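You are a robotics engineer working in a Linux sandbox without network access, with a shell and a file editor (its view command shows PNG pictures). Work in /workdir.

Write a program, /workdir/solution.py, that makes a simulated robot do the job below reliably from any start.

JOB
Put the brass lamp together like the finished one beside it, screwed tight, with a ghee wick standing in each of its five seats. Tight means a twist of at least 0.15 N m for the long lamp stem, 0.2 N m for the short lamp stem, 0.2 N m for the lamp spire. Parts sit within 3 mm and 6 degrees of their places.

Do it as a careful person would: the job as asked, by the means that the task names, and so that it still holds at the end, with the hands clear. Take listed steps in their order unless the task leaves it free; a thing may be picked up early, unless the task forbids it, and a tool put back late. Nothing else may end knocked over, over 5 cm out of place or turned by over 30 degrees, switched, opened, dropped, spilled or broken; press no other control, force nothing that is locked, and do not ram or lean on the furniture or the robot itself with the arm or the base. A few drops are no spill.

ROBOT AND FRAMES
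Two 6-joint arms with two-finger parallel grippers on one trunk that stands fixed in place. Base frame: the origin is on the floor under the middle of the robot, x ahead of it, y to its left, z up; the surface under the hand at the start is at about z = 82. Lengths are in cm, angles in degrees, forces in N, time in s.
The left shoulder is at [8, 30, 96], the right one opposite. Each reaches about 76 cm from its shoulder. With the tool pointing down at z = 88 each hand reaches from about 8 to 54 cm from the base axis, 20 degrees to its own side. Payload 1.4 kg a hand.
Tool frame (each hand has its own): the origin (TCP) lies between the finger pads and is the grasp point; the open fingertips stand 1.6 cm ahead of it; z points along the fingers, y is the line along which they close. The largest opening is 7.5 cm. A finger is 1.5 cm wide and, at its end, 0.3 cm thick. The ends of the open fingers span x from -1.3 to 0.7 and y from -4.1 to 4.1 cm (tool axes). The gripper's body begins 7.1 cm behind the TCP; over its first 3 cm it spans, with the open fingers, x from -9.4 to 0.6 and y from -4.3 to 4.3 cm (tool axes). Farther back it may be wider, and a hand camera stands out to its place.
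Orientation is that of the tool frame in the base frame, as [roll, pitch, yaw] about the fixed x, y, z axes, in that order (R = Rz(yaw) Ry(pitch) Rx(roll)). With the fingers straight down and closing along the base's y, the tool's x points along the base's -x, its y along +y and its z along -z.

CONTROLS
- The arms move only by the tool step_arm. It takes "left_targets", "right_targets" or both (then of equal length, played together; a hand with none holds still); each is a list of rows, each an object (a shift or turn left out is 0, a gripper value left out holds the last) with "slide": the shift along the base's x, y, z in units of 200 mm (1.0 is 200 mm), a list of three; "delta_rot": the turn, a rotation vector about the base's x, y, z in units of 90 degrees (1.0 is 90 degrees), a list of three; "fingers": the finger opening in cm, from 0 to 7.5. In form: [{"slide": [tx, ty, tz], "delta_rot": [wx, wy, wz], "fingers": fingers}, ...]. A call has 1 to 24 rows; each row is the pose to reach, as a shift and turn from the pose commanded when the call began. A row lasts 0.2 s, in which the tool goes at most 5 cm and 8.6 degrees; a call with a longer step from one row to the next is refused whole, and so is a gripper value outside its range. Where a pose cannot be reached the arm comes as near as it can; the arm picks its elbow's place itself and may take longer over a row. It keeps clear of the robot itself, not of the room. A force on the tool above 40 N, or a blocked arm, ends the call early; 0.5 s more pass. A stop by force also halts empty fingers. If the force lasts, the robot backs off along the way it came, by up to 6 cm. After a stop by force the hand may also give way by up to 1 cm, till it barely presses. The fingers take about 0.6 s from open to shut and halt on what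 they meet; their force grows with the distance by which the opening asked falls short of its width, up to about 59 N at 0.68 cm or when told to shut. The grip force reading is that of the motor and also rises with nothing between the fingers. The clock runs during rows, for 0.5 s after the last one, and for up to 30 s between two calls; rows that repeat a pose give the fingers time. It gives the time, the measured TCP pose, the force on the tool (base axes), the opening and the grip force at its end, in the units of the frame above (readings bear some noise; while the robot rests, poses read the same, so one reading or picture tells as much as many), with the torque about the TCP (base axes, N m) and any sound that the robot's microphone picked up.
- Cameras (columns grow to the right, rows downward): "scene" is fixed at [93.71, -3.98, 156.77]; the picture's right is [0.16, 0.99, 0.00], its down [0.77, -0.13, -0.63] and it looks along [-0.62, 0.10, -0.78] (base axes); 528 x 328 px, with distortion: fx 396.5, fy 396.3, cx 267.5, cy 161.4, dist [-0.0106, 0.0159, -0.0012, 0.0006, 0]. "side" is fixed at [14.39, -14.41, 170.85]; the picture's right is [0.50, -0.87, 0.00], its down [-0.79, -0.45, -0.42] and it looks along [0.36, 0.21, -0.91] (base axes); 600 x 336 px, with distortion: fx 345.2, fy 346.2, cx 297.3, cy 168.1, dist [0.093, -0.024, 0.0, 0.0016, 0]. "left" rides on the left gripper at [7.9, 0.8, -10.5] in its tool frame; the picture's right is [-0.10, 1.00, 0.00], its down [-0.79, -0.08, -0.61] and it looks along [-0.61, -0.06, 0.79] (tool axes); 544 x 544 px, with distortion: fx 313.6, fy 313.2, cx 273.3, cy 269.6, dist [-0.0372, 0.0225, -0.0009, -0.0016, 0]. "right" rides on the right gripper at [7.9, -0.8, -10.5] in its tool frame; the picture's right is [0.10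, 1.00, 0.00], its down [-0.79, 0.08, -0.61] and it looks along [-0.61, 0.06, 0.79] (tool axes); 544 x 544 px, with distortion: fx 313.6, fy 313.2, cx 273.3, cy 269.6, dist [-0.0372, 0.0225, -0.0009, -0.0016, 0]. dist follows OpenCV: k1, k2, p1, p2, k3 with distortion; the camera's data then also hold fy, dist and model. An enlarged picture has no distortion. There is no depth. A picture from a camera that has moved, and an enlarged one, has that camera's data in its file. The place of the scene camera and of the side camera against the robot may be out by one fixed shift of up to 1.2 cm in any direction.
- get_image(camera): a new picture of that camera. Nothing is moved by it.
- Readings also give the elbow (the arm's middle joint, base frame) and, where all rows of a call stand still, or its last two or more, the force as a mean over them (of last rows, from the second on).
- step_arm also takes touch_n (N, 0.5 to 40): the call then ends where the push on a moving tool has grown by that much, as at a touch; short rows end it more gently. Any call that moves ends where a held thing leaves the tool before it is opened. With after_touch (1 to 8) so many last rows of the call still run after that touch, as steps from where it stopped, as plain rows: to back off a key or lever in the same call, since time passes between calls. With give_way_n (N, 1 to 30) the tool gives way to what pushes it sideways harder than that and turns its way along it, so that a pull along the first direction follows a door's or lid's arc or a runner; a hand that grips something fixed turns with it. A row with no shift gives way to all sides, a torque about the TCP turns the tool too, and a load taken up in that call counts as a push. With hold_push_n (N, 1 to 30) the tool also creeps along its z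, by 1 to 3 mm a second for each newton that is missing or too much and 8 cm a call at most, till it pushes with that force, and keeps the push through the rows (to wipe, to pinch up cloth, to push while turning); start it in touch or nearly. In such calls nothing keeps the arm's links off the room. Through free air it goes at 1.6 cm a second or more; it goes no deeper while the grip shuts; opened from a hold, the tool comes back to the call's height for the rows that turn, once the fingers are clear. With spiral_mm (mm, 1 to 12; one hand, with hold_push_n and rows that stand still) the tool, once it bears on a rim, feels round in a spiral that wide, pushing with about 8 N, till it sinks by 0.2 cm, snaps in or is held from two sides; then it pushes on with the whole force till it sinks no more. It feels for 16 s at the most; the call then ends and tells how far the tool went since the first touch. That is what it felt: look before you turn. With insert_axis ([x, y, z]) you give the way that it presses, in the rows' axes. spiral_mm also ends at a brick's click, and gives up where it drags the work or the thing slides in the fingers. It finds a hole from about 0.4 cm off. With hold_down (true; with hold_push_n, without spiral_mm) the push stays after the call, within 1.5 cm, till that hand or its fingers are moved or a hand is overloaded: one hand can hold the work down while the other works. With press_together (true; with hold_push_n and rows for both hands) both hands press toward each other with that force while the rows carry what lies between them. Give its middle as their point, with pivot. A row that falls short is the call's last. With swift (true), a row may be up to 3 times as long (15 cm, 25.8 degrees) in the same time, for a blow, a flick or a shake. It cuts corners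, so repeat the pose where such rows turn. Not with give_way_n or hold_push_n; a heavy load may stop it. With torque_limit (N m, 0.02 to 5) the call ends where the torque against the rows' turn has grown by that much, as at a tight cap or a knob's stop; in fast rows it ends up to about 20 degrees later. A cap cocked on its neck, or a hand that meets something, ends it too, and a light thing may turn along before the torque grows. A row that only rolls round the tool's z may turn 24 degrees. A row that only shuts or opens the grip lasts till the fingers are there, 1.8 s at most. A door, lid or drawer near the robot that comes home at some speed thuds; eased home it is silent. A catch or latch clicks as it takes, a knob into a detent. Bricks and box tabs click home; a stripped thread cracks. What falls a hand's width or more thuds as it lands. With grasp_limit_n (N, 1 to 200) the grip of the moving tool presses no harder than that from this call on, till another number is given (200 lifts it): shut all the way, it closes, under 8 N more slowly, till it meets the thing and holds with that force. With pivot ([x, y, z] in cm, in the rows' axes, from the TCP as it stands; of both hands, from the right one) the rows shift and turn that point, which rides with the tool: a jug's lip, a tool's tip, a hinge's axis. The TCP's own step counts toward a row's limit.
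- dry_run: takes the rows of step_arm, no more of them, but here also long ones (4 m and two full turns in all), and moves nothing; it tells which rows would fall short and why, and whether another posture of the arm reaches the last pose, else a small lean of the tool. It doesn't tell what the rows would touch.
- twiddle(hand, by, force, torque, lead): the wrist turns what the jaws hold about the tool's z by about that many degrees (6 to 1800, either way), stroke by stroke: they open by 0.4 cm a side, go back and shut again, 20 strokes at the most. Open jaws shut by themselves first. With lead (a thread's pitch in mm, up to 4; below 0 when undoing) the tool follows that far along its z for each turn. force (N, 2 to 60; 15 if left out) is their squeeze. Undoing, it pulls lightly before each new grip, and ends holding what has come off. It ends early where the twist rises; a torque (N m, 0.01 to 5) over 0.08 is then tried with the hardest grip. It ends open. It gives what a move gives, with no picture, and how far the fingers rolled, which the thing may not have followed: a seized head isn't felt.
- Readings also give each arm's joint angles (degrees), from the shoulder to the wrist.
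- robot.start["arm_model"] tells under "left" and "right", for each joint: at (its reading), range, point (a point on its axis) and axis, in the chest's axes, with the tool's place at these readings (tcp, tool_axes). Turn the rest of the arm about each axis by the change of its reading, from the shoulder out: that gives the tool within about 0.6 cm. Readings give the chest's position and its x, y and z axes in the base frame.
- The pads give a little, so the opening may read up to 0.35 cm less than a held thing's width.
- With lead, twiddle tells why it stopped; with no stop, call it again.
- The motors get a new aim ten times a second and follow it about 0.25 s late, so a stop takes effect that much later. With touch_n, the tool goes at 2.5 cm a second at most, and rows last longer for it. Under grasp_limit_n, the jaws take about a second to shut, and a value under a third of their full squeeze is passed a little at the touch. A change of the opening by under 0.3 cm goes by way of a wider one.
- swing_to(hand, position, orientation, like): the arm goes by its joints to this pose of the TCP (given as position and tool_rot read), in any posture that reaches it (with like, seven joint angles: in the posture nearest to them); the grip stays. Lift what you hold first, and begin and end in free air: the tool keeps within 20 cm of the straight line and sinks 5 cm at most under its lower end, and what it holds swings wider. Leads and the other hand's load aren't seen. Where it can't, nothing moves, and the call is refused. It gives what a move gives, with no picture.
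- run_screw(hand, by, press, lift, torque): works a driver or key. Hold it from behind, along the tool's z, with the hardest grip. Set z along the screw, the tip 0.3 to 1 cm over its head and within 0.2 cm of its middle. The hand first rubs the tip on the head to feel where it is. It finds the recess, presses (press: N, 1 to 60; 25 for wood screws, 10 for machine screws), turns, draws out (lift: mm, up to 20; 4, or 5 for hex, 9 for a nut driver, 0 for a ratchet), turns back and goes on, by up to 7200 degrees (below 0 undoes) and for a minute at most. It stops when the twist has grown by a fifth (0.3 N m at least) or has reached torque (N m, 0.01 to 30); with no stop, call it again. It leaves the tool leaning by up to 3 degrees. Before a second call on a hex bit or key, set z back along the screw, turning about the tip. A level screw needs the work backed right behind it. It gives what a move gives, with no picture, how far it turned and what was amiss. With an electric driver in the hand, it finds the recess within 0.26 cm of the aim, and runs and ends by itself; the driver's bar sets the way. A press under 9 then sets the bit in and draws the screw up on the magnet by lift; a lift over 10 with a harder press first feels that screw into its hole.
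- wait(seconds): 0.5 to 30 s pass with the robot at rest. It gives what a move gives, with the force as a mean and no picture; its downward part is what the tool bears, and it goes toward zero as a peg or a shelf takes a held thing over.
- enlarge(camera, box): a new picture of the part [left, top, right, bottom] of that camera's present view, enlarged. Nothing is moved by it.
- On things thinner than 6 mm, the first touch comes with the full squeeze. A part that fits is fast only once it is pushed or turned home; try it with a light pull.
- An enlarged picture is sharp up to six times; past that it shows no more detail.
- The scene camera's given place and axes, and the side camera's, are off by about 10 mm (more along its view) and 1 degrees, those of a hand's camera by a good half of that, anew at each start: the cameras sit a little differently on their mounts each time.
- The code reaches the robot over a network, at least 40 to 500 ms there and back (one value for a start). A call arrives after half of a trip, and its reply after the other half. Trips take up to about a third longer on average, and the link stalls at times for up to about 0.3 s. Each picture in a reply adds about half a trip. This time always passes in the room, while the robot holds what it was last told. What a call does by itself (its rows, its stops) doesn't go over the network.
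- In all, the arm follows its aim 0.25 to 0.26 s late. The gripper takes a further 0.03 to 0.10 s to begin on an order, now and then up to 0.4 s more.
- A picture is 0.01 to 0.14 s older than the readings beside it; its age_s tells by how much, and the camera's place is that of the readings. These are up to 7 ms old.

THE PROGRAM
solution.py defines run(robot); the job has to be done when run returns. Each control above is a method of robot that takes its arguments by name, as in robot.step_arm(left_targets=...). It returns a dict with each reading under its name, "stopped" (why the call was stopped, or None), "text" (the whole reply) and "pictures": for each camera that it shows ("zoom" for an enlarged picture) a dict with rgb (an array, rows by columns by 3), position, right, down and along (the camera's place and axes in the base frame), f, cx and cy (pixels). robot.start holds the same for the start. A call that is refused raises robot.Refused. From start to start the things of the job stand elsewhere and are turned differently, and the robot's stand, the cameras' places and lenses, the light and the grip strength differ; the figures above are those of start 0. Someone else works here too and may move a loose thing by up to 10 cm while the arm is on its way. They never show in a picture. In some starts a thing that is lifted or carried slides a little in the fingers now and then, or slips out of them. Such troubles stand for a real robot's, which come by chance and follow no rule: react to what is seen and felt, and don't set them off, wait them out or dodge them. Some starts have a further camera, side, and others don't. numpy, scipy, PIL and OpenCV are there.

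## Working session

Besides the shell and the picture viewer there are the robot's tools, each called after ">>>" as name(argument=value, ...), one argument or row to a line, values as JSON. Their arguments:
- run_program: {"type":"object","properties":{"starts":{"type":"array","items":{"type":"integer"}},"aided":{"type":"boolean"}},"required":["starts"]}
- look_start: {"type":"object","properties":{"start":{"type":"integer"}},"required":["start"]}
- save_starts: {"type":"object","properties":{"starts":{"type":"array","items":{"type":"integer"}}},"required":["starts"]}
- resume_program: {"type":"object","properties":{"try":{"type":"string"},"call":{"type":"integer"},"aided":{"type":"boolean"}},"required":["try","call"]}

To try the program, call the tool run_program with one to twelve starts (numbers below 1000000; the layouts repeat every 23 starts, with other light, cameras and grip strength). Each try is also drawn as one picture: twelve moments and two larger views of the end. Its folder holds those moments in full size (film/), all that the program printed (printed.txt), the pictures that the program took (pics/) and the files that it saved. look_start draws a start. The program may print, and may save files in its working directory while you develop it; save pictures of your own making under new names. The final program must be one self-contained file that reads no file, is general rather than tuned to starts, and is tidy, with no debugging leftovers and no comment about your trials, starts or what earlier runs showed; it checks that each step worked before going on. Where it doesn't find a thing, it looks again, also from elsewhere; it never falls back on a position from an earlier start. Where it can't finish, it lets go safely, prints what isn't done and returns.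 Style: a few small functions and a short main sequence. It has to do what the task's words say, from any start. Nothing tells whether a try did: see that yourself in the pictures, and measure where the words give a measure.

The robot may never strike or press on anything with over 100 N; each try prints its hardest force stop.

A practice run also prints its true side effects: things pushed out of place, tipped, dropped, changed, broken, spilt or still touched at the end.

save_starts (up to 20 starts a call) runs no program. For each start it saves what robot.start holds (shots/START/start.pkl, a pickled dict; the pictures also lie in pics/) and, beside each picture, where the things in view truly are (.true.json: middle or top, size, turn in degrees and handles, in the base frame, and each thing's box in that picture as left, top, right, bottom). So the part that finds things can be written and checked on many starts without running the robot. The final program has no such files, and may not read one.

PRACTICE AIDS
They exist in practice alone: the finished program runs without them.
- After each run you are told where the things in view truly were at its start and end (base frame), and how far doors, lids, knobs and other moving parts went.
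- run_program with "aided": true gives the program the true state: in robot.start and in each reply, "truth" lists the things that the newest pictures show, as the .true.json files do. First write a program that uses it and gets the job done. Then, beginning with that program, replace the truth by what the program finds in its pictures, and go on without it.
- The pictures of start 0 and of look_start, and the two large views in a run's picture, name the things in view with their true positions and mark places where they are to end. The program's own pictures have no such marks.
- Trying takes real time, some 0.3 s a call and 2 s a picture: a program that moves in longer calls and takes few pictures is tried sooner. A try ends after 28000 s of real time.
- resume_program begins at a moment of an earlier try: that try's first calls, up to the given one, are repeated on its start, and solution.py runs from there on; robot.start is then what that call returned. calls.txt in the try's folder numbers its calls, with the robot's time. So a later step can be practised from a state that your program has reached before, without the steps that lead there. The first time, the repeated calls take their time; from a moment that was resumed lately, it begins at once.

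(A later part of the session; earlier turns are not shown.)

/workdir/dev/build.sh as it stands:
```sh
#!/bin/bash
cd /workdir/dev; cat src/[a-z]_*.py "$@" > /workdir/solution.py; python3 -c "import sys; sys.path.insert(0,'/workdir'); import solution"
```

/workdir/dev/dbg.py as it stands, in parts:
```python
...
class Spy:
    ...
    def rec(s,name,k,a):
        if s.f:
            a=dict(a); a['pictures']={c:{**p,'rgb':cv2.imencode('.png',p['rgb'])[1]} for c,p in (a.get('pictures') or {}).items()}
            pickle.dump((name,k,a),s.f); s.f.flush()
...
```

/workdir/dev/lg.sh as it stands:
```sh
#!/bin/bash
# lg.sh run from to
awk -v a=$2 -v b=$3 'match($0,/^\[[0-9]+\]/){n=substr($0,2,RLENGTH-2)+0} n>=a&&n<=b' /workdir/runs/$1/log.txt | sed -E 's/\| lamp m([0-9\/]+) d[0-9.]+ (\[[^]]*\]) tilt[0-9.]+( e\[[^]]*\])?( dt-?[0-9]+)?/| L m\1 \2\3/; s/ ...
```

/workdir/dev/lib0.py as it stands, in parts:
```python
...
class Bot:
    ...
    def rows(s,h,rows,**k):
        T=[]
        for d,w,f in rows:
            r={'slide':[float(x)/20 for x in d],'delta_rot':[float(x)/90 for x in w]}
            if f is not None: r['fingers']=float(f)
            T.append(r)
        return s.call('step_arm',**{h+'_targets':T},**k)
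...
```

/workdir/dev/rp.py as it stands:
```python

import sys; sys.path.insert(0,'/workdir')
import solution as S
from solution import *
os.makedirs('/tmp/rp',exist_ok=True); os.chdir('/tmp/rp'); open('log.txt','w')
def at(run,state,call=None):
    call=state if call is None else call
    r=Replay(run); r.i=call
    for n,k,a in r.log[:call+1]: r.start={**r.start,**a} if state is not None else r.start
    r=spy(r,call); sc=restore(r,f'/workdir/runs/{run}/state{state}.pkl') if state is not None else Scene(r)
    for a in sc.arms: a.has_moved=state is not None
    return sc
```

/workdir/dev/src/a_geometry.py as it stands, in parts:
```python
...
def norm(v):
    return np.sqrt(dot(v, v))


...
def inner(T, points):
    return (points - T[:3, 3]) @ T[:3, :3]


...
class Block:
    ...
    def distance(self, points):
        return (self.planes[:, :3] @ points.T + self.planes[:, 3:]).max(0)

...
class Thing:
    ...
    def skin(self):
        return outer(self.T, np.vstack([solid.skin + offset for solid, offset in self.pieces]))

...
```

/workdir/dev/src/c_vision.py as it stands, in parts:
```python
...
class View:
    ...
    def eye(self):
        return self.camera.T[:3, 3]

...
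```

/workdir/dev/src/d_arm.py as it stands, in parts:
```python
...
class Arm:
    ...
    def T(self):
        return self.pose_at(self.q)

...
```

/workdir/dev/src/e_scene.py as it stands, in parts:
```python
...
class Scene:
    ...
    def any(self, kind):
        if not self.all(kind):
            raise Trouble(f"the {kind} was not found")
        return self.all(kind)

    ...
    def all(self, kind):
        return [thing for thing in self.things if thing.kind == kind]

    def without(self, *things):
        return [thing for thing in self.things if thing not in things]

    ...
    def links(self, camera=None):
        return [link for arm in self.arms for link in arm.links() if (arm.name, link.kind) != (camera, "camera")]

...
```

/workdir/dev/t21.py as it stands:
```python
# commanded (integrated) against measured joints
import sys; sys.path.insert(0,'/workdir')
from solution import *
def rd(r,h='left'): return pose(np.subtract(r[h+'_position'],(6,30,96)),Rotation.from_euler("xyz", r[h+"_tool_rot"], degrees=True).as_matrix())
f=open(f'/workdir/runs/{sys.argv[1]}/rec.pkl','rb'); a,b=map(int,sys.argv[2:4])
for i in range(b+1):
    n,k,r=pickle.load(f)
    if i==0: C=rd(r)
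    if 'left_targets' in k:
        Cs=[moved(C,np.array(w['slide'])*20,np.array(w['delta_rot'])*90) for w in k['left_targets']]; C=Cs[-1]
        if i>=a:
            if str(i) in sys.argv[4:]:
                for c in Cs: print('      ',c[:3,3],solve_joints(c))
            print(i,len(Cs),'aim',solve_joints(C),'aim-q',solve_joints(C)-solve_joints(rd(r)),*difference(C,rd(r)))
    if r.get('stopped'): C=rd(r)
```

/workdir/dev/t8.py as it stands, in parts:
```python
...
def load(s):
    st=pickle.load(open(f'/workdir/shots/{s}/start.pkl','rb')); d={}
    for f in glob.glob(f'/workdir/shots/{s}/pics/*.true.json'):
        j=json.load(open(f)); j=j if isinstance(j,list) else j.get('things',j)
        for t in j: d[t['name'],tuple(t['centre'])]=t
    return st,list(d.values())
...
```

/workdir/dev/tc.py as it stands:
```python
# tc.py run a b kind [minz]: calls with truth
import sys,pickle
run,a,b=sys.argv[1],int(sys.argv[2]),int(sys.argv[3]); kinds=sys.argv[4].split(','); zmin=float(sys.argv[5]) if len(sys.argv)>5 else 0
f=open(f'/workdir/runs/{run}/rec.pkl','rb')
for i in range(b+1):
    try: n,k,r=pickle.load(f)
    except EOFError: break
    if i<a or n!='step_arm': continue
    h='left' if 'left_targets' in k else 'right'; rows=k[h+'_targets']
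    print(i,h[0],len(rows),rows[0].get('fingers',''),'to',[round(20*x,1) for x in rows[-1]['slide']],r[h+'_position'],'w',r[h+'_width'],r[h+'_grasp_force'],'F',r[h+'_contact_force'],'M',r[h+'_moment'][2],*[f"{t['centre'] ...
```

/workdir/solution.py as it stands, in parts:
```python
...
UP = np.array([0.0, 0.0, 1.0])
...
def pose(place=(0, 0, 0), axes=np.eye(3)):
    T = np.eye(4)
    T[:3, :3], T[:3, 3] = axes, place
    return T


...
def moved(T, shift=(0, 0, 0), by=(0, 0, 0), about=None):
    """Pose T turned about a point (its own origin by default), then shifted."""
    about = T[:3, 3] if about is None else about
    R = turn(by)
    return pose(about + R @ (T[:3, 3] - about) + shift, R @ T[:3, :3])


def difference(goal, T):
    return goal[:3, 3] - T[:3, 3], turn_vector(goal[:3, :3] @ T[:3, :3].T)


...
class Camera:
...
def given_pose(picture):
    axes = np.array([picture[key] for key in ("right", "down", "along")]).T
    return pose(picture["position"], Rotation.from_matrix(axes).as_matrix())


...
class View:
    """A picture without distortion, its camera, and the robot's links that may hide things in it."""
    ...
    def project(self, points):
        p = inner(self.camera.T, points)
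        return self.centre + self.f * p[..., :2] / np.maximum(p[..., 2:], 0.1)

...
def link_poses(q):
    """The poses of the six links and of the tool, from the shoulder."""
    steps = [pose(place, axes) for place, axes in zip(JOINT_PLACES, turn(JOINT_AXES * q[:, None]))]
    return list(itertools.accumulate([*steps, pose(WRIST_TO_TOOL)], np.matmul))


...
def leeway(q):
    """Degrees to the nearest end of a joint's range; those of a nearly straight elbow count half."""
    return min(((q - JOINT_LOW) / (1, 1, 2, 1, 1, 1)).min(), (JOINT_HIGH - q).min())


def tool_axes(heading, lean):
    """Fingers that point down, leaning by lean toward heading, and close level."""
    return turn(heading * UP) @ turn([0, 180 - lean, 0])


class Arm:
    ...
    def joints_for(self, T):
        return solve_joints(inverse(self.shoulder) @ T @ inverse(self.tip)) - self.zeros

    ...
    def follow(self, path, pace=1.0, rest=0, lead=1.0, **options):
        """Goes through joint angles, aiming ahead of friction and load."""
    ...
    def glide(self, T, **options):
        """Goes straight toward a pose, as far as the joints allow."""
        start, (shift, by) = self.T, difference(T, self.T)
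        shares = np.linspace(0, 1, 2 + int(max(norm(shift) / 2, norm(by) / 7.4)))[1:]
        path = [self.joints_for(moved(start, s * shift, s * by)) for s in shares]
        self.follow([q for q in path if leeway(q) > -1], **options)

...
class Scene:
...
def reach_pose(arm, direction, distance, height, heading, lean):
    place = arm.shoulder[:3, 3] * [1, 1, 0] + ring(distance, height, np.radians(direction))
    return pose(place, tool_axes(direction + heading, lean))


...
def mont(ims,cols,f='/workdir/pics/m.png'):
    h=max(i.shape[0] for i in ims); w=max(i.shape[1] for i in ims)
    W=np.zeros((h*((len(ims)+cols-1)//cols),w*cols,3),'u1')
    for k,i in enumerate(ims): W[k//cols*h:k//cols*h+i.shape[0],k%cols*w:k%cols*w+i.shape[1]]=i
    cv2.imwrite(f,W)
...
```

```bash
cd /workdir/dev; grep -vE "^ |look|STATE|free_hand|stroke|-> grip" /workdir/runs/023_start49/log.txt | sed -E 's/ +/ /g' | cut -c1-170;  ./lg.sh 023_start49 790 843 170
```

```text
[0] survey 
[39] -> survey 11 views lost [] done 0 
[39] mount long stem
[39] roll long stem [([73.9, -6.3, 83.6], 44.0, 97, 80.4)]
[48] -> roll long stem [([72.4, -8.4, 83.6], -113.0, 97, 80.4)]
[48] TROUBLE the long stem could not be gripped where it was ['attempt', 'assemble', 'mount', 'bring']
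[50] survey 
[83] -> survey 11 views lost [] done 0 
[83] mount long stem
[83] roll long stem [([72.4, -8.4, 83.6], -113.0, 97, 80.4)]
[92] -> roll long stem [([71.4, -10.7, 83.6], -115.0, 97, 80.4)]
[92] TROUBLE the long stem could not be gripped where it was ['attempt', 'assemble', 'mount', 'bring']
[97] survey 
[130] -> survey 11 views lost [] done 0 
[130] mount long stem
[130] roll long stem [([71.4, -10.7, 83.6], -115.0, 97, 80.4)]
[138] -> roll long stem [([71.2, -11.5, 83.6], -130.0, 97, 80.7)]
[138] TROUBLE the long stem could not be gripped where it was ['attempt', 'assemble', 'mount', 'bring']
[143] survey 
[176] -> survey 11 views lost [] done 0 
[176] mount long stem
[176] carry_out collar right take[ 1.6 23.29 36. 36. ] leave[ 1.6 28.48 36. 36. ] to [43.48 -7.1 82.9 ] tilt0
[190] -> pick_up w5.25 short[-0.03 -1.06 -0.98 0.45 -0.05 -0.02] sag[ 0. -0.69 -0.48 -1.05 0.02 0.01] [51.06 -8.16 85.07] e[-1.24 0.94 0.22] dt0
[190] put_down 
[199] carry_out dish left take[ 1.6 -24.74 36. 36. ] leave[ 1.6 -24.72 36. 36. ] to [58.48 6.9 82.9 ] tilt0
[212] -> pick_up w2.29 short[ 0.08 -0.98 -0.12 0.72 0.18 -0.04] sag[-0. -2.58 -1.7 -3.92 -0.09 -0.05] [57.7 7.02 85.69] e[-0.84 0.63 0.39] dt0
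[212] put_down 
[221] carry_out dish left take[ 1.6 -24.72 36. 36. ] leave[ 1.6 -24.72 36. 36. ] to [58.48 6.9 82.9 ] tilt0
[232] -> pick_up w2.32 short[-0.06 -0.74 -0.23 0.93 0.09 -0.04] sag[-0. -2.65 -1.71 -3.97 -0.1 -0.05] [58.97 6.59 85.94] e[-0.78 0.9 0.34] dt0
[232] put_down 
[241] carry_out dish left take[ 1.6 -24.77 36. 36. ] leave[ 1.6 -24.72 36. 36. ] to [58.48 6.9 82.9 ] tilt0
[253] -> pick_up w2.3 short[-0.18 -0.87 -0.26 0.87 0.05 0. ] sag[-0. -2.64 -1.71 -3.92 -0.09 -0.05] [58.94 6.65 85.64] e[-0.81 0.86 0.34] dt1
[253] put_down 
[262] carry_out dish left take[ 1.6 -24.74 36. 36. ] leave[ 1.6 -24.72 36. 36. ] to [58.48 6.9 82.9 ] tilt0
[276] -> pick_up w2.3 short[-0.01 -0.7 -0.47 1.14 0.06 0.03] sag[-0. -2.63 -1.71 -3.93 -0.09 -0.05] [58.68 6.62 85.75] e[-0.87 0.73 0.35] dt0
[276] put_down 
[285] carry_out dish left take[ 1.6 -24.77 36. 36. ] leave[ 1.6 -24.72 36. 36. ] to [58.48 6.9 82.9 ] tilt0
[295] -> pick_up w2.27 short[-0.06 -0.74 -0.55 1.42 0.13 -0.01] sag[-0. -2.65 -1.71 -3.93 -0.09 -0.05] [59. 6.61 85.73] e[-0.74 0.82 0.43] dt0
[295] put_down 
[304] carry_out dish left take[ 1.6 -24.81 36. 36. ] leave[ 1.6 -24.72 36. 36. ] to [58.48 6.9 82.9 ] tilt0
[315] -> pick_up w2.3 short[-0.2 -0.56 -0.84 1.39 0.23 -0.01] sag[-0. -2.64 -1.71 -3.95 -0.1 -0.06] [58.85 6.55 85.84] e[-0.79 0.87 0.44] dt0
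[315] put_down 
[324] roll long stem [([71.2, -11.5, 83.6], -130.0, 97, 80.7)]
[335] -> roll long stem [([71.1, -11.5, 83.6], -129.0, 97, 80.7)]
[335] TROUBLE the long stem could not be gripped where it was ['attempt', 'assemble', 'mount', 'bring']
[340] survey 
[373] -> survey 11 views lost [] done 0 
[373] mount long stem
[373] carry_out dish left take[ 1.6 -24.81 36. 36. ] leave[ 1.6 -24.74 36. 36. ] to [58.5 6.88 82.9 ] tilt0
[383] -> pick_up w2.31 short[-0.09 -0.56 -0.74 1.19 0.2 0.06] sag[-0. -2.64 -1.71 -3.92 -0.1 -0.05] [58.73 6.8 85.84] e[-0.91 1.11 0.54] dt0
[383] put_down 
[392] carry_out dish left take[ 1.6 -24.83 36. 36. ] leave[ 1.6 -24.74 36. 36. ] to [58.5 6.88 82.9 ] tilt0
[405] -> pick_up w2.3 short[-0.09 -0.71 -0.85 1.51 0.12 -0.03] sag[-0. -2.65 -1.71 -3.96 -0.09 -0.05] [59.03 6.53 85.77] e[-0.82 0.84 0.37] dt0
[405] put_down 
[414] carry_out dish left take[ 1.6 -24.81 36. 36. ] leave[ 1.6 -24.74 36. 36. ] to [58.5 6.88 82.9 ] tilt0
[425] -> pick_up w2.3 short[-0. -0.81 -0.63 1.08 0.03 0.04] sag[-0. -2.64 -1.7 -3.91 -0.07 -0.05] [58.82 6.58 85.62] e[-0.82 0.79 0.42] dt1
[425] put_down 
[434] carry_out dish left take[ 1.6 -24.73 36. 36. ] leave[ 1.6 -24.74 36. 36. ] to [58.5 6.88 82.9 ] tilt0
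[444] -> pick_up w2.29 short[ 0. -0.7 -0.71 1.41 -0.02 0.04] sag[-0. -2.65 -1.72 -4.01 -0.08 -0.05] [58.93 6.62 85.7 ] e[-0.82 0.83 0.5 ] dt0
[444] put_down 
[453] carry_out dish left take[ 1.6 -24.83 36. 36. ] leave[ 1.6 -24.74 36. 36. ] to [58.5 6.88 82.9 ] tilt0
[464] -> pick_up w2.31 short[-0.06 -0.87 0.29 0.64 -0.02 0.03] sag[-0. -2.65 -1.71 -3.96 -0.08 -0.05] [59.09 6.56 86.07] e[-0.76 0.87 0.37] dt0
[464] put_down 
[473] carry_out dish left take[ 1.6 -24.86 36. 36. ] leave[ 1.6 -24.74 36. 36. ] to [58.5 6.88 82.9 ] tilt0
[485] -> pick_up w2.33 short[-0.06 -0.56 -0.87 1.09 0.19 -0.05] sag[-0. -2.64 -1.71 -3.92 -0.1 -0.05] [59. 6.59 85.77] e[-0.74 0.91 0.37] dt0
[485] put_down 
[494] carry_out dish left take[ 1.6 -24.81 36. 36. ] leave[ 1.6 -24.74 36. 36. ] to [58.5 6.88 82.9 ] tilt0
[505] -> pick_up w2.31 short[ 0.01 -0.81 -0.17 0.93 0.07 0.04] sag[-0. -2.64 -1.71 -3.95 -0.1 -0.05] [58.89 6.5 85.88] e[-0.75 0.71 0.38] dt0
[505] put_down 
[514] roll long stem [([71.1, -11.5, 83.6], -129.0, 97, 80.7)]
[524] -> roll long stem [([71.0, -11.9, 83.6], 112.0, 97, 80.7)]
[524] TROUBLE the long stem could not be gripped where it was ['attempt', 'assemble', 'mount', 'bring']
[526] survey 
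[559] -> survey 11 views lost [] done 0 
[559] mount long stem
[559] carry_out long stem right take[ 0.08 14.86 44. 140.5 ] leave[ 0.13 139.3 4. 100.5 ] to [ 45.23 -17.4 84.18] tilt97
[572] -> pick_up w3.61 short[-0.06 -1.44 -0.61 -0.32 -0.12 -0.07] sag[ 0. -1.78 -1.09 -2.66 0.03 0.03] [ 64.46 -11.9 86.55] e[-1.49 1.24 0.51] dt1
[572] put_down 
[582] carry_out long stem right take[ 0.58 131.36 -36. 53.22] leave[ 1.51 32.46 52. 52. ] to [53.52 -7.07 82.9 ] tilt0
[604] -> pick_up w3.58 short[-0.21 -1.04 -0.42 0.1 0.11 -0.29] sag[ 0. -1.07 -0.65 -0.23 -2.76 0.01] [ 46.65 -18.68 85.48] e[-1.05 1.06 0.48] dt1
[604] put_down 
[614] carry_out long stem left take[ 1.51 -20.29 44. 44. ] leave[ 1.57 -3.92 44. 44. ] to [52.64 28.01 85.8 ] tilt0
[627] -> pick_up w3.64 short[-0.09 -1.34 -0.06 -0.14 0.15 0.13] sag[-0. -1.72 -1.11 -2.82 0.39 -0.05] [53.61 -6.89 85.3 ] e[-1.18 0.92 0.35] dt0
[627] fit_on [0. 0. 3.8] 0.60
[650] screw_tight 
[769] mount collar
[769] carry_out collar left take[ 1.6 -45.07 36. 36. ] leave[ 1.6 -3.25 36. 36. ] to [54.72 28.44 92.22] tilt0
[779] -> pick_up w5.19 short[-0.06 -1.18 -0.6 0.1 0.02 -0.11] sag[-0. -0.74 -0.5 -1.16 -0.03 -0.02] [43.62 -6.61 84.88] e[-1.07 1.09 0.33] dt-0
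[779] fit_on [ 0. 0. 10.22] 2.68
[822] mount short stem
[822] carry_out short stem left take[ 0.73 57. 24. -61.42] leave[ 0.82 117.81 -52. -52. ] to [42.52 25.93 82. ] tilt0
[833] -> pick_up w2.48 short[ 0.04 -0.42 -0.88 0.77 0.01 -0.02] sag[-0. -0.46 -0.36 -0.27 0.25 -0.02] [39.72 25.01 85.46] e[-0.83 1.02 0.02] dt0
[833] put_down 
[843] END t1743 cpu598 real2203
[795] l| colla m92/77/86 d0.54 [55.17 28.67 94.92] tilt6.8 e[-0.73 1.05 0.06] dt-0 | L m73/68/92 [55.23 28.56 82. ] e[-0.77 1.06 0. ] hold[0.01 0.06 1.4 ]
[804] l| colla m92/90/84 d0.14 [55.29 28.72 95.2 ] tilt0.3 e[-0.71 1.02 0.05] dt0 | L m71/69/91 [55.24 28.56 82. ] e[-0.76 1.06 0. ] hold[-0.01 0.06 1.43]
[808] l| colla m90/85/87 d0.09 [55.27 28.55 95.23] tilt0.1 e[-0.74 1.04 -0.02] dt0 | L m71/69/91 [55.24 28.56 82. ] e[-0.76 1.06 0. ] hold[-0.02 0.07 1.45]
[812] l| colla m89/89/90 d0.13 [55.18 28.54 94.27] tilt1.3 e[-0.71 1.03 0.02] dt-1 | L m70/64/92 [55.24 28.56 82. ] e[-0.76 1.06 0. ] hold[0. 0.07 1.39]
[816] l| colla m89/84/90 d0.16 [55.23 28.48 92.26] tilt0.4 e[-0.67 1.07 0.01] dt0 | L m67/65/81 [55.24 28.57 82. ] e[-0.76 1.07 0. ] hold[-0.01 0.05 1.42]
[822] l| L m69/66/86 [55.24 28.54 82. ] e[-0.76 1.04 0. ]
[822] STATE mount t1699 cpu586 real2159
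[822] mount short stem
[822] STATE move t1699 cpu588 real2161
[822] carry_out short stem left take[ 0.73 57. 24. -61.42] leave[ 0.82 117.81 -52. -52. ] to [42.52 25.93 82. ] tilt0
[824] l| short m95 d0.26 [39.46 24.98 83.51] tilt86.0 e[-0.98 0.89 0.11] dt1
[826] l| short m94 d0.04 [39.44 24.94 83.51] tilt86.3 e[-1. 0.85 0.09] dt1
[828] l| short m87 d0.22 [39.57 25.05 83.37] tilt86.3 e[-0.86 0.95 -0.05] dt1
[832] -> grip w2.48 f53.1 at[0.05 0.02 0.94]
[833] -> pick_up w2.48 short[ 0.04 -0.42 -0.88 0.77 0.01 -0.02] sag[-0. -0.46 -0.36 -0.27 0.25 -0.02] [39.72 25.01 85.46] e[-0.83 1.02 0.02] dt0
[833] put_down 
[836] l| short m83 d0.33 [42.05 26.13 83.63] tilt10.8 e[-0.79 1.16 0.05] dt-0 hold[ 2.38 -0.02 -0.34]
[838] l| short m81 d0.09 [42.29 26.12 83.63] tilt9.8 e[-0.83 1.19 0.07] dt-0 hold[ 2.38 -0.02 -0.34]
[843] l| short m28 d3.44 [42.37 29.52 82. ] tilt0.0 e[-0.23 -0.48 2.6 ] dt-86
[843] TROUBLE the short stem is not where it was expected ['attempt', 'assemble', 'mount', 'bring', 'carry_out', 'put_down', 'look', 'look']
[843] END t1743 cpu598 real2203
```

```bash
cd /workdir/dev; cat > mv.py <<'E'
# mv.py runglob: things that moved while not being held
import sys,pickle,glob,numpy as np
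for d in sorted(glob.glob('/workdir/runs/'+sys.argv[1]+'*')):
    f=open(d+'/rec.pkl','rb'); i=-1; known=[]; last={}
    while 1:
        try: n,k,r=pickle.load(f); i+=1
        except Exception: break
        if n=='step_arm' or i==0: now=r; h='left' if 'left_targets' in k else 'right'
        for t in r.get('truth') or []:
            if not any(x in t['name'] for x in('lamp','wick','dish')): continue
            c=np.array(t['centre']); same=[u for u in known if u[0]==t['name']]
            if any(np.linalg.norm(u[1]-c)<.35 and abs(u[2]-t['tilt'])<8 for u in same): continue
            known.append((t['name'],c,t['tilt']))
            near=min(np.linalg.norm(np.array(now[a+'_position'])-c)*(1 if now[a+'_grasp_force']>2 else 99) for a in('left','right'))
            foot=[u[1] for u in known if u[0]=='lamp foot']
            if i>0 and same and (t['name']!='ghee wick' or len(same)>=5) and near>4.5 and not(foot and np.linalg.norm((foot[-1]-c)[:2])<6 and now['left_grasp_force']>2) and i-last.get(t['name'],-9)>3:
                print(d[-11:],i,h[0],now[h+'_position'],t['name'],c,t['tilt'])
            last[t['name']]=i
E
python3 mv.py 023_
```

```text
023_start49 10 l [37.02, 24.98, 96.32] short lamp stem [38.1 20.5 83.7] 85
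023_start49 46 r [71.44, -5.57, 86.53] long lamp stem [72.9 -7.5 83.6] 97
023_start49 90 r [70.06, -8.09, 86.72] long lamp stem [71.8 -9.8 83.6] 97
023_start49 136 r [68.87, -10.78, 86.7] long lamp stem [ 71.  -11.5  83.8] 92
023_start49 522 r [68.22, -11.17, 86.14] long lamp stem [ 70.7 -12.3  83.9] 88
023_start49 580 r [45.42, -17.51, 88.2] ghee wick [ 48.2 -51.   82.8] 118
023_start49 612 r [54.17, -8.23, 85.9] long lamp stem [54.8 -7.7 87.7] 0
023_start49 841 l [42.71, 25.68, 86.58] short lamp stem [41.4 27.8 86. ] 43
023_start51 10 l [53.5, 29.72, 91.07] lamp foot [49.7 14.2 84.2] 0
023_start51 11 l [47.1, 30.99, 98.16] finished brass lamp [48.3 43.3 96.1] 24
023_start51 290 l [51.64, 15.69, 87.72] long lamp stem [52.2 15.1 90.4] 0
023_start51 366 l [52.92, 15.76, 87.54] long lamp stem [53.4 15.6 90.2] 0
023_start51 1440 l [58.9, 11.18, 103.4] ghee wick [ 59.3  11.7 100.8] 0
023_start65 837 l [49.09, 25.37, 84.71] ghee wick [50.3 25.4 83.1] 90
023_start65 871 l [40.86, 17.72, 86.08] ghee wick [40.7 18.  84.5] 0
023_start65 905 l [49.69, 32.97, 103.39] ghee wick [ 49.8  33.  100.8] 0
023_start92 720 l [38.03, 10.85, 90.35] ghee wick [39.2 11.5 86. ] 1
023_start92 795 l [37.7, -19.19, 91.57] ghee wick [ 39.3 -18.2  86.8] 3
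023_start92 885 l [41.32, -12.7, 91.21] ghee wick [ 42.7 -11.5  86.6] 1
023_start92 910 l [50.44, 19.34, 104.58] ghee wick [ 51.1  20.  100.8] 0
023_start93 821 l [40.91, 24.85, 102.16] lamp foot [44.3 27.8 84.2] 0
023_start94 824 l [37.01, 16.82, 102.43] ghee wick [ 36.8  16.5 100.8] 0
```

```bash
cd /workdir/dev; python3 tc.py 023_start49 829 842 short | cut -c1-200; python3 t21.py 023_start49 834 840 | sed -E 's/ +/ /g'; grep -E "^\[83[68]\]" /workdir/runs/023_start49/log.txt | cut -c1-260; python3 - <<'E'
import sys; sys.path.insert(0,'/workdir')
from solution import *
mont([cv2.imread(f'/workdir/runs/023_start49/look{n:04d}.jpg') for n in (828,838)],2)
E
```

```text
829 l 1  to [0.2, 0.3, -1.4] [39.08, 21.87, 84.47] w 4.97 0.1 F [-1.7, -0.7, 2.1] M 0.07 [38.1, 20.5, 83.7]t85 
830 l 1  to [0.8, -0.1, 0.8] [39.32, 21.92, 84.55] w 4.97 0.1 F [-2.0, 0.6, -2.1] M 0.01 [38.1, 20.5, 83.7]t85 
831 l 1  to [-0.2, 0.0, -0.1] [39.28, 21.86, 84.56] w 4.97 0.1 F [2.5, -0.8, -0.8] M -0.05 [38.1, 20.5, 83.7]t85 
832 l 4 0.0 to [0.0, 0.0, 0.0] [39.32, 21.93, 84.55] w 2.48 53.1 F [1.1, -1.5, 0.2] M 0.04 [38.1, 20.5, 83.7]t85 
833 l 3  to [0.6, -0.1, 3.0] [39.45, 21.91, 86.64] w 2.48 53.1 F [-1.2, 0.8, -5.3] M 0.0 [38.2, 20.4, 85.7]t86 
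834 l 24  to [2.9, 3.7, -0.9] [42.74, 25.64, 86.25] w 2.48 52.2 F [-0.5, -0.4, 0.7] M 0.03 [43.4, 24.0, 87.5]t14 
835 l 2  to [-0.3, 0.1, 0.3] [42.53, 25.72, 86.42] w 2.48 52.3 F [1.3, 0.3, -0.5] M -0.03 [43.3, 24.3, 87.8]t11 
837 l 2  to [0.3, -0.1, -0.8] [42.71, 25.67, 86.35] w 2.48 53.0 F [-6.5, -1.5, 6.3] M 0.27 [43.5, 24.3, 87.8]t10 
839 l 2  to [-0.4, -0.2, -1.3] [42.75, 25.64, 86.4] w 2.47 52.8 F [-7.3, -0.1, 14.0] M 0.86 [43.5, 24.4, 88.0]t9 
840 l 1  to [-0.0, 0.4, 1.4] [42.72, 25.67, 86.53] w 2.48 53.1 F [1.4, 0.6, 1.6] M 0.16 [43.5, 24.4, 88.0]t9 
841 l 1 4.68 to [0.0, 0.0, 0.0] [42.71, 25.68, 86.58] w 4.68 0.0 F [0.3, 1.3, 1.4] M 0.0 [41.4, 27.8, 86.0]t43 
842 l 12  to [-2.8, 5.6, 10.9] [39.75, 31.07, 96.61] w 4.68 0.1 F [-0.9, -2.1, -2.4] M 0.05 [42.6, 30.0, 83.7]t86 
834 24 aim [ 17.28 23.48 129.43 12.46 -49.07 -106.3 ] aim-q [ 0.11 0.24 0.05 -1.43 -2.36 -0.84] [ 0.3 -0.17 0.58] [-2.17 -1.21 0.08]
835 2 aim [ 18.4 24.27 130.85 10.38 -53.1 -109.08] aim-q [ 0.28 0.47 -0.14 -1.25 -3.01 -0.25] [ 0.26 -0.13 0.69] [-2.58 -1.62 -0.3 ]
837 2 aim [ 18.12 26.18 130.71 7.54 -53.12 -108.35] aim-q [-0.02 1.63 -0.33 -2.53 -2.16 0.17] [ 0.41 -0.16 0.01] [-1.53 -1.94 -0.68]
839 2 aim [ 17.79 28.05 131.53 5.68 -52.54 -108.52] aim-q [-0.41 3.35 0.03 -3.14 -0.86 0.76] [ 0. -0.37 -1.35] [-0.56 -0.56 -1.08]
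840 1 aim [ 18.2 24.71 131.5 8.81 -51.68 -109.28] aim-q [-0.09 0.22 0.02 -0.33 0.12 -0.07] [ 0.03 -0.03 -0.13] [ 0.12 -0. -0.02]
[836]  look l tip 0.39 0.7 | short m83 d0.33 [42.05 26.13 83.63] tilt10.8 e[-0.79  1.16  0.05] dt-0 hold[ 2.38 -0.02 -0.34] trim[0. 0. 0. 0. 0. 0.] sag-0.5
[838]  look l tip 0.37 0.7 | short m81 d0.09 [42.29 26.12 83.63] tilt9.8 e[-0.83  1.19  0.07] dt-0 hold[ 2.38 -0.02 -0.34] trim[0. 0. 0. 0. 0. 0.] sag-0.5
```

View /workdir/pics/m.png

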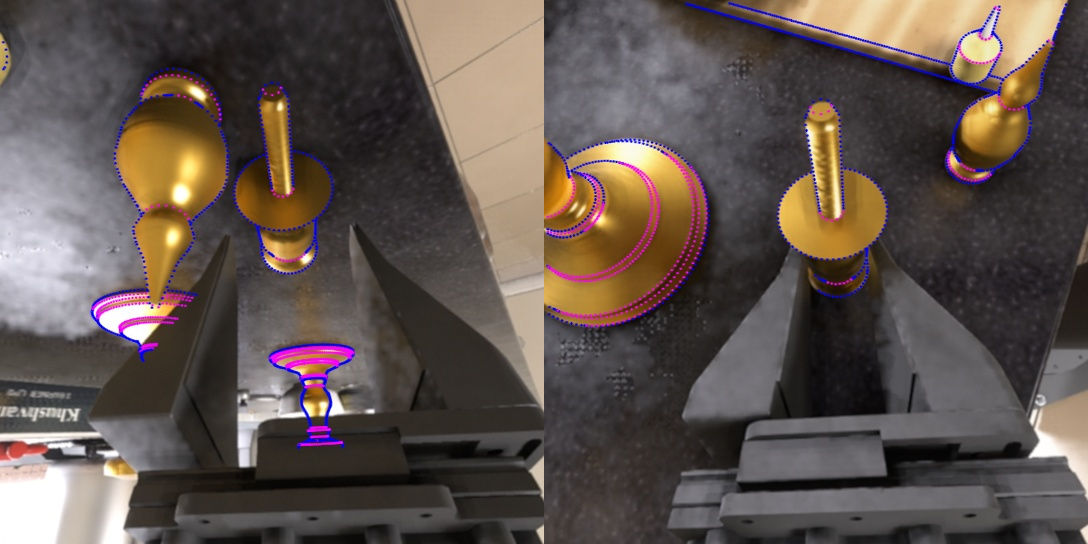

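```bash
cd /workdir/dev; grep -n "LYING_GRIP\|def grip" src_old4/* src_old5/* | cut -c1-200; grep -h "carry_out wick" /workdir/runs/0{19,20,21,23}*/log.txt | awk '{print}' | sed -E 's/ +/ /g; s/\[ /[/g; s/ \]/]/g' | python3 -c "
import sys,re
for l in sys.stdin:
    a,b=[[float(x) for x in s.split()] for s in re.findall(r'(?:take|leave)\[(.*?)\]',l)]
    if abs(a[2]-a[3])>5: print(l.strip()[:140])
"; ./lg.sh 023_start65 826 872 150;  ./lg.sh 023_start93 822 833 150
```

```text
src_old4/a_geometry.py:212:    def grip(self):
src_old4/a_geometry.py:213:        return (LYING_GRIP if self.lies else GRIP)[self.kind]
src_old4/b_parts.py:45:LYING_GRIP = GRIP | {"short stem": Grip(2.0, 0.95, 2.8, 2.0), "wick": Grip(1.0, 0.95, 2.15, 0.0, 6, 1.4)}
src_old4/g_plan.py:11:def grip_pose(thing, heading, lean):
src_old4/h_work.py:27:def grip(arm, thing):
src_old5/a_geometry.py:216:    def grip(self):
src_old5/a_geometry.py:217:        return (LYING_GRIP if self.lies else GRIP)[self.kind]
src_old5/b_parts.py:46:LYING_GRIP = GRIP | {"short stem": Grip(2.0, 0.95, 2.8, 2.0), "wick": Grip(1.0, 0.95, 2.1, 0.0, 6, 1.1)}
src_old5/g_plan.py:11:def grip_pose(thing, heading, lean):
src_old5/h_work.py:31:def grip(arm, thing):
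[992] carry_out wick left take[1.57 -0.04 44. -45.94] leave[1.22 -152.25 -44. -44.] to [39.83 6.75 82.9] tilt0
[1052] carry_out wick right take[1.6 -92.68 -36. 81.03] leave[1.52 35.82 56. 56.] to [39.83 -4.25 82.9] tilt0
[819] carry_out wick left take[1.57 -4.2 44. -73.01] leave[1.2 -159.55 -48. -48.] to [41.49 -1.18 82.9] tilt0
[811] carry_out wick right take[1.6 -93.91 -36. 82.1] leave[1.52 32.91 56. 56.] to [34.23 -9.92 82.9] tilt0
[632] carry_out wick left take[0.71 -23.58 32. 148.68] leave[0.66 -139.38 4. 120.68] to [33.2 13.7 83.53] tilt117
[1052] carry_out wick right take[1.49 7.68 8. 125.53] leave[1.04 142.73 -8. 109.53] to [38.47 -9.38 84.48] tilt118
[1073] carry_out wick right take[1.6 142.15 -36. 91.25] leave[1.6 142.73 -36. 91.25] to [38.39 -9.32 84.93] tilt127
[1091] carry_out wick right take[1.2 143.71 -44. 80.1] leave[1.52 32.73 56. 56.] to [37.72 -8.81 82.9] tilt0
[829] carry_out wick left take[0.21 16. 48. 137.56] leave[0.32 83.11 20. 109.56] to [39.68 21.24 83.05] tilt90
[851] carry_out wick left take[1.57 -88.76 28. -65.92] leave[1.2 -136.6 -48. -48.] to [44.51 21.29 82.9] tilt0
[825] carry_out wick right take[1.6 175.15 -36. 81.28] leave[1.52 51.96 56. 56.] to [29.75 -1.59 82.9] tilt0
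[873] carry_out wick right take[1.6 175.21 -36. 81.93] leave[1.52 51.95 56. 56.] to [29.74 -1.57 82.9] tilt0
[943] carry_out wick right take[1.6 175.36 -36. 80.95] leave[1.52 51.7 56. 56.] to [29.72 -1.47 82.9] tilt0
[829] l| L m67/72/67 [51.01 39.38 82. ] e[3.41 2.38 0. ]
[829] STATE wick t1536 cpu429 real2052
[829] set_wick 
[829] STATE move t1536 cpu433 real2056
[829] carry_out wick left take[ 0.21 16. 48. 137.56] leave[ 0.32 83.11 20. 109.56] to [39.68 21.24 83.05] tilt90
[831] l| wick m97 d0.08 [51.64 27.79 83.15] tilt90.3 e[3.09 2.21 0.04] dt0
[833] l| wick m100 d0.04 [51.6 27.8 83.14] tilt91.1 e[3.05 2.24 0.01] dt1
[835] l| wick m95 d0.09 [51.6 27.86 83.07] tilt89.6 e[ 3.05 2.27 -0.02] dt-0
[841] -> grip w2.07 f4.5 at[ 0.01 -0.08 1.08]
[842] -> pick_up w2.07 short[ 0.47 -0.1 -1.6 0.82 -0.24 0.2 ] sag[-0. -0. -0. -0. 0. 0.] [50.95 28.08 84.51] e[ 3.3 2.33 -0.01] dt-0
[842] put_down 
[844] l| wick m89 d1.01 [39.48 20.3 85.8 ] tilt109.8 e[2.75 2.41 0.25] dt-1 hold[0.33 0.01 0.69]
[846] l| wick m82 d0.18 [38.91 21.36 84.05] tilt116.5 e[2.67 2.29 0.33] dt-0 hold[0.4 0.02 0.6 ]
[851] l| wick m58 d0.64 [39.73 21.71 83.1 ] tilt93.9 e[2.7 3.01 0.19] dt-23
[851] STATE move t1583 cpu442 real2098
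[851] carry_out wick left take[ 1.57 -88.76 28. -65.92] leave[ 1.2 -136.6 -48. -48. ] to [44.51 21.29 82.9 ] tilt0
[854] l| wick m99 d0.40 [39.63 21.35 83.23] tilt96.9 e[2.78 2.64 0.23] dt-20
[856] l| wick m96 d0.18 [39.59 21.51 83.3 ] tilt101.3 e[2.75 2.78 0.18] dt-16
[858] l| wick m85 d0.15 [39.61 21.62 83.39] tilt101.6 e[2.73 2.9 0.27] dt-15
[862] -> grip w2.1 f9.0 at[0.06 0.04 1.04]
[863] -> pick_up w2.1 short[ 0.06 -0.54 -0.93 0.63 -0.01 0.09] sag[-0. -0. -0. -0. -0. 0.] [39.7 21.63 85.41] e[2.77 2.91 0.29] dt-15
[863] put_down 
[866] l| wick m73 d0.17 [43.88 20.8 85.13] tilt29.7 e[2.7 2.3 0.63] dt-12 hold[2.23 0.1 0.38]
[868] l| wick m82 d0.33 [43.84 20.79 84.07] tilt38.2 e[2.8 2.43 0.24] dt-4 hold[2.08 0.05 0.95]
[825] l| L m65/64/68 [44.28 27.48 82. ] e[-0.02 -0.32 0. ]
[825] STATE wick t1798 cpu493 real2293
[825] set_wick 
[825] STATE move t1798 cpu496 real2296
[825] carry_out wick right take[ 1.6 175.15 -36. 81.28] leave[ 1.52 51.96 56. 56. ] to [29.75 -1.59 82.9 ] tilt0
[829] r| wick m100 d0.08 [26. -1.69 83.66] tilt119.6 e[ 0.21 -0.71 0.06] dt3
[831] r| wick m100 d0.13 [25.97 -1.66 83.78] tilt119.8 e[ 0.17 -0.67 0.18] dt3
[832] TROUBLE the right arm did not get there: out of reach ['attempt', 'assemble', 'set_wick', 'bring', 'carry_out', 'pick_up', 'reach_for', 'glide',
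[832] free_hand left
[832] free_hand right
```

```bash
cd /workdir/dev; cat > t28.py <<'E'
from rp import *
sc=at('023_start49',822,839); a=sc.left; a.load=sc.all('short stem')[0]; a.hold=np.eye(4)
print(a.q,a.T,np.degrees(np.arccos(-a.T[2,2])))
for l in a.links(): 
    s=l.skin(); print(l.kind,s[s[:,2].argmin()],min((round(min(so.distance(inner(l.T,t.skin())).min() for so,_ in l.pieces),1),t.kind) for t in sc.without(a.load)))
print(a.shoulder)
E
python3 t28.py; ls /workdir/runs/023_start49/film
```

```text
[  18.2    24.71  131.5     8.81  -51.68 -109.28] [[ 0.27 -0.88  0.39 41.94]
 [-0.52 -0.48 -0.71 26.18]
 [ 0.81 -0.01 -0.59 86.19]
 [ 0.    0.    0.    1.  ]] 54.034284030668985
finger [33.24 34.28 82.72] (np.float64(5.0), 'spire')
finger [37.7  36.69 82.77] (np.float64(6.3), 'lamp')
palm [32.39 33.82 82.71] (np.float64(5.9), 'lamp')
camera [35.4  35.02 91.61] (np.float64(9.6), 'lamp')
link [ 9.71 37.23 94.12] (np.float64(21.5), 'spire')
link [27.55 42.46 94.27] (np.float64(11.1), 'lamp')
link [30.5  43.89 88.39] (np.float64(5.9), 'finished lamp')
[[ 1.    0.   -0.02  5.71]
 [-0.    1.    0.   31.23]
 [ 0.02 -0.    1.   95.76]
 [ 0.    0.    0.    1.  ]]
00_0s.png
01_63s.png
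02_129s.png
03_190s.png
04_300s.png
05_402s.png
06_567s.png
07_703s.png
08_962s.png
09_1350s.png
10_1500s.png
11_1743s.png
```

```bash
cd /workdir/dev; cat > exp9.py <<'E'

def run(robot):
    sc=Scene(robot); a=sc.left; rng=np.random.default_rng(int(abs(robot.start['left_position'][0]*100))); out=[]
    for b in sc.arms: b.glide(moved(b.T,10*UP))
    a.follow([a.joints_for(reach_pose(a,-10,30,104,0,30))]); sc.right.follow([sc.right.joints_for(reach_pose(sc.right,-25,35,108,0,30))])
    body=np.array([(x,y,z) for x in np.arange(-8,12.1,1) for y in np.arange(-42,42.1,1) for z in (84,86.5,89.3)]+[(3*np.cos(t),3*np.sin(t),z) for t in np.arange(0,6.2,.4) for z in range(89,140)])
    while len(out)<450:
        T=pose(rng.uniform((12,-15,83),(34,45,106)),tool_axes(rng.uniform(-180,180),rng.uniform(-50,60))); q=a.joints_for(T)
        if leeway(q)<3: continue
        g=[min(s.distance(inner(l.T,body)).min() for s,_ in l.pieces) for l in a.links(q)]
        if not -2<min(g)<7 or (np.argmin(g)<4 and rng.random()<.6): continue
        shift,by=difference(link_poses(q)[-1],link_poses(a.aim)[-1]); rows=[]
        for qq in np.linspace(a.aim,q,5)[1:]:
            shift,by=difference(link_poses(qq)[-1],link_poses(a.aim)[-1]); rows.append({"slide":(shift/20).tolist(),"delta_rot":(by/90).tolist()})
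        try: out.append((q,robot.dry_run(left_targets=rows)['text']))
        except robot.Refused as e: out.append((q,'REFUSED '+str(e)))
    pickle.dump(out,open('body.pkl','wb'))
E
./build.sh dbg.py exp9.py; python3 - <<'E'
import sys; sys.path.insert(0,'/workdir')
from solution import *
st=pickle.load(open('/workdir/shots/3/start.pkl','rb')); ims=[]
for c in('scene','side'):
    v=View(st['pictures'][c],Camera(given_pose(st['pictures'][c]))); im=cv2.resize(v.rgb[...,::-1].copy(),None,fx=1.8,fy=1.8)
    for P in([(12,-42,89.3),(12,42,89.3),(-8,42,89.3),(-8,-42,89.3),(12,-42,89.3),(12,-42,84),(12,42,84)],[(0,0,89.3),(0,0,130)],[(6,30,89.3),(6,30,96)]):
        cv2.polylines(im,[(v.project(np.array(P,float))*1.8).astype(np.int32)],False,(0,0,255),1)
    ims.append(im)
mont(ims,1)
E
```

```text
(no output)
```

View /workdir/pics/m.png

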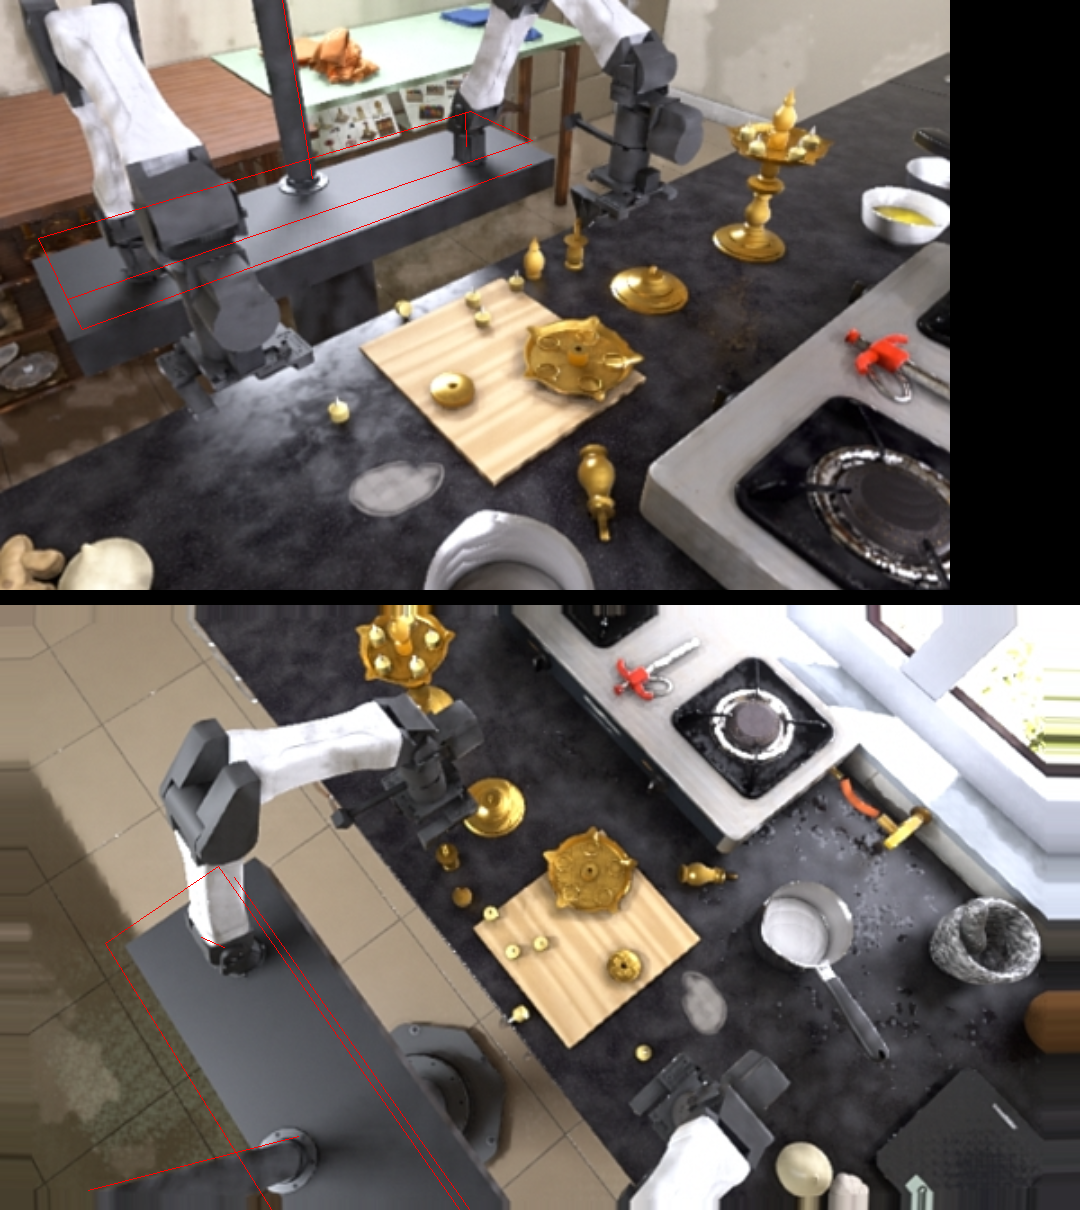

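>>> run_program(
  starts=[1],
  aided=true,
)

```text
start 1: the program ran to its end; ended at 107 s after 454 calls; force stops 0; side effects: none; picture: runs/024_start1/film.png
truly, at the start (base frame, cm): lamp foot middle [43.1, 27.1, 84.2], turned 31.0 degrees; lamp collar middle [42.5, -9.0, 83.6], turned -90.0 degrees; oil dish middle [45.9, 2.8, 84.2], turned -70.0 degrees; ghee wick middle [31.6, 8.0, 84.5], turned -125.0 degrees; ghee wick middle [30.0, 4.0, 84.5], turned -90.0 degrees; ghee wick middle [24.4, -0.9, 82.8], turned -70.0 degrees; ghee wick middle [32.2, -7.2, 84.5], turned -117.0 degrees; ghee wick middle [42.9, -17.5, 83.6], turned -73.0 degrees; long lamp stem middle [51.5, -9.8, 87.7], turned -90.0 degrees; short lamp stem middle [23.8, 6.2, 86.3], turned -31.0 degrees; lamp spire middle [29.2, 16.9, 85.5], turned 87.0 degrees; onion middle [43.0, -48.0, 85.9], turned -90.0 degrees; finished brass lamp middle [41.7, 50.0, 95.1], turned -65.0 degrees; ginger root middle [36.0, -54.0, 83.4], turned -10.0 degrees; milk pan middle [65.0, -29.0, 86.9], turned -110.0 degrees; left burner knob middle [66.6, 42.0, 87.3], turned to 0.0 degrees (shut 0.0, open 180.0)
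truly, at the end (base frame, cm): lamp foot middle [43.1, 27.1, 84.2], turned 31.0 degrees; lamp collar middle [42.5, -9.0, 83.6], turned -90.0 degrees; oil dish middle [45.9, 2.8, 84.2], turned -70.0 degrees; ghee wick middle [31.6, 8.0, 84.5], turned -125.0 degrees; ghee wick middle [30.0, 4.0, 84.5], turned -90.0 degrees; ghee wick middle [24.4, -0.9, 82.8], turned -70.0 degrees; ghee wick middle [32.2, -7.2, 84.5], turned -117.0 degrees; ghee wick middle [42.9, -17.5, 83.6], turned -73.0 degrees; long lamp stem middle [51.5, -9.8, 87.7], turned -90.0 degrees; short lamp stem middle [23.8, 6.2, 86.3], turned -31.0 degrees; lamp spire middle [29.2, 16.9, 85.5], turned 87.0 degrees; onion middle [43.0, -48.0, 85.9], turned -90.0 degrees; ginger root middle [36.0, -54.0, 83.4], turned -10.0 degrees; garlic bulb middle [46.0, -55.0, 84.6], turned -50.0 degrees; finished brass lamp middle [41.7, 50.0, 95.1], turned -65.0 degrees; lamp board middle [41.5, -1.0, 82.4], turned -90.0 degrees
truly, parts that move: left burner knob turns from 0 (shut) to 180 (open) degrees: 0 at the start, 0 to 0 on the way, 0 at the end; kitchen scale tare button slides from 0 (shut) to 2 (open) mm: -0 at the start, -0 to -0 on the way, -0 at the end
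```

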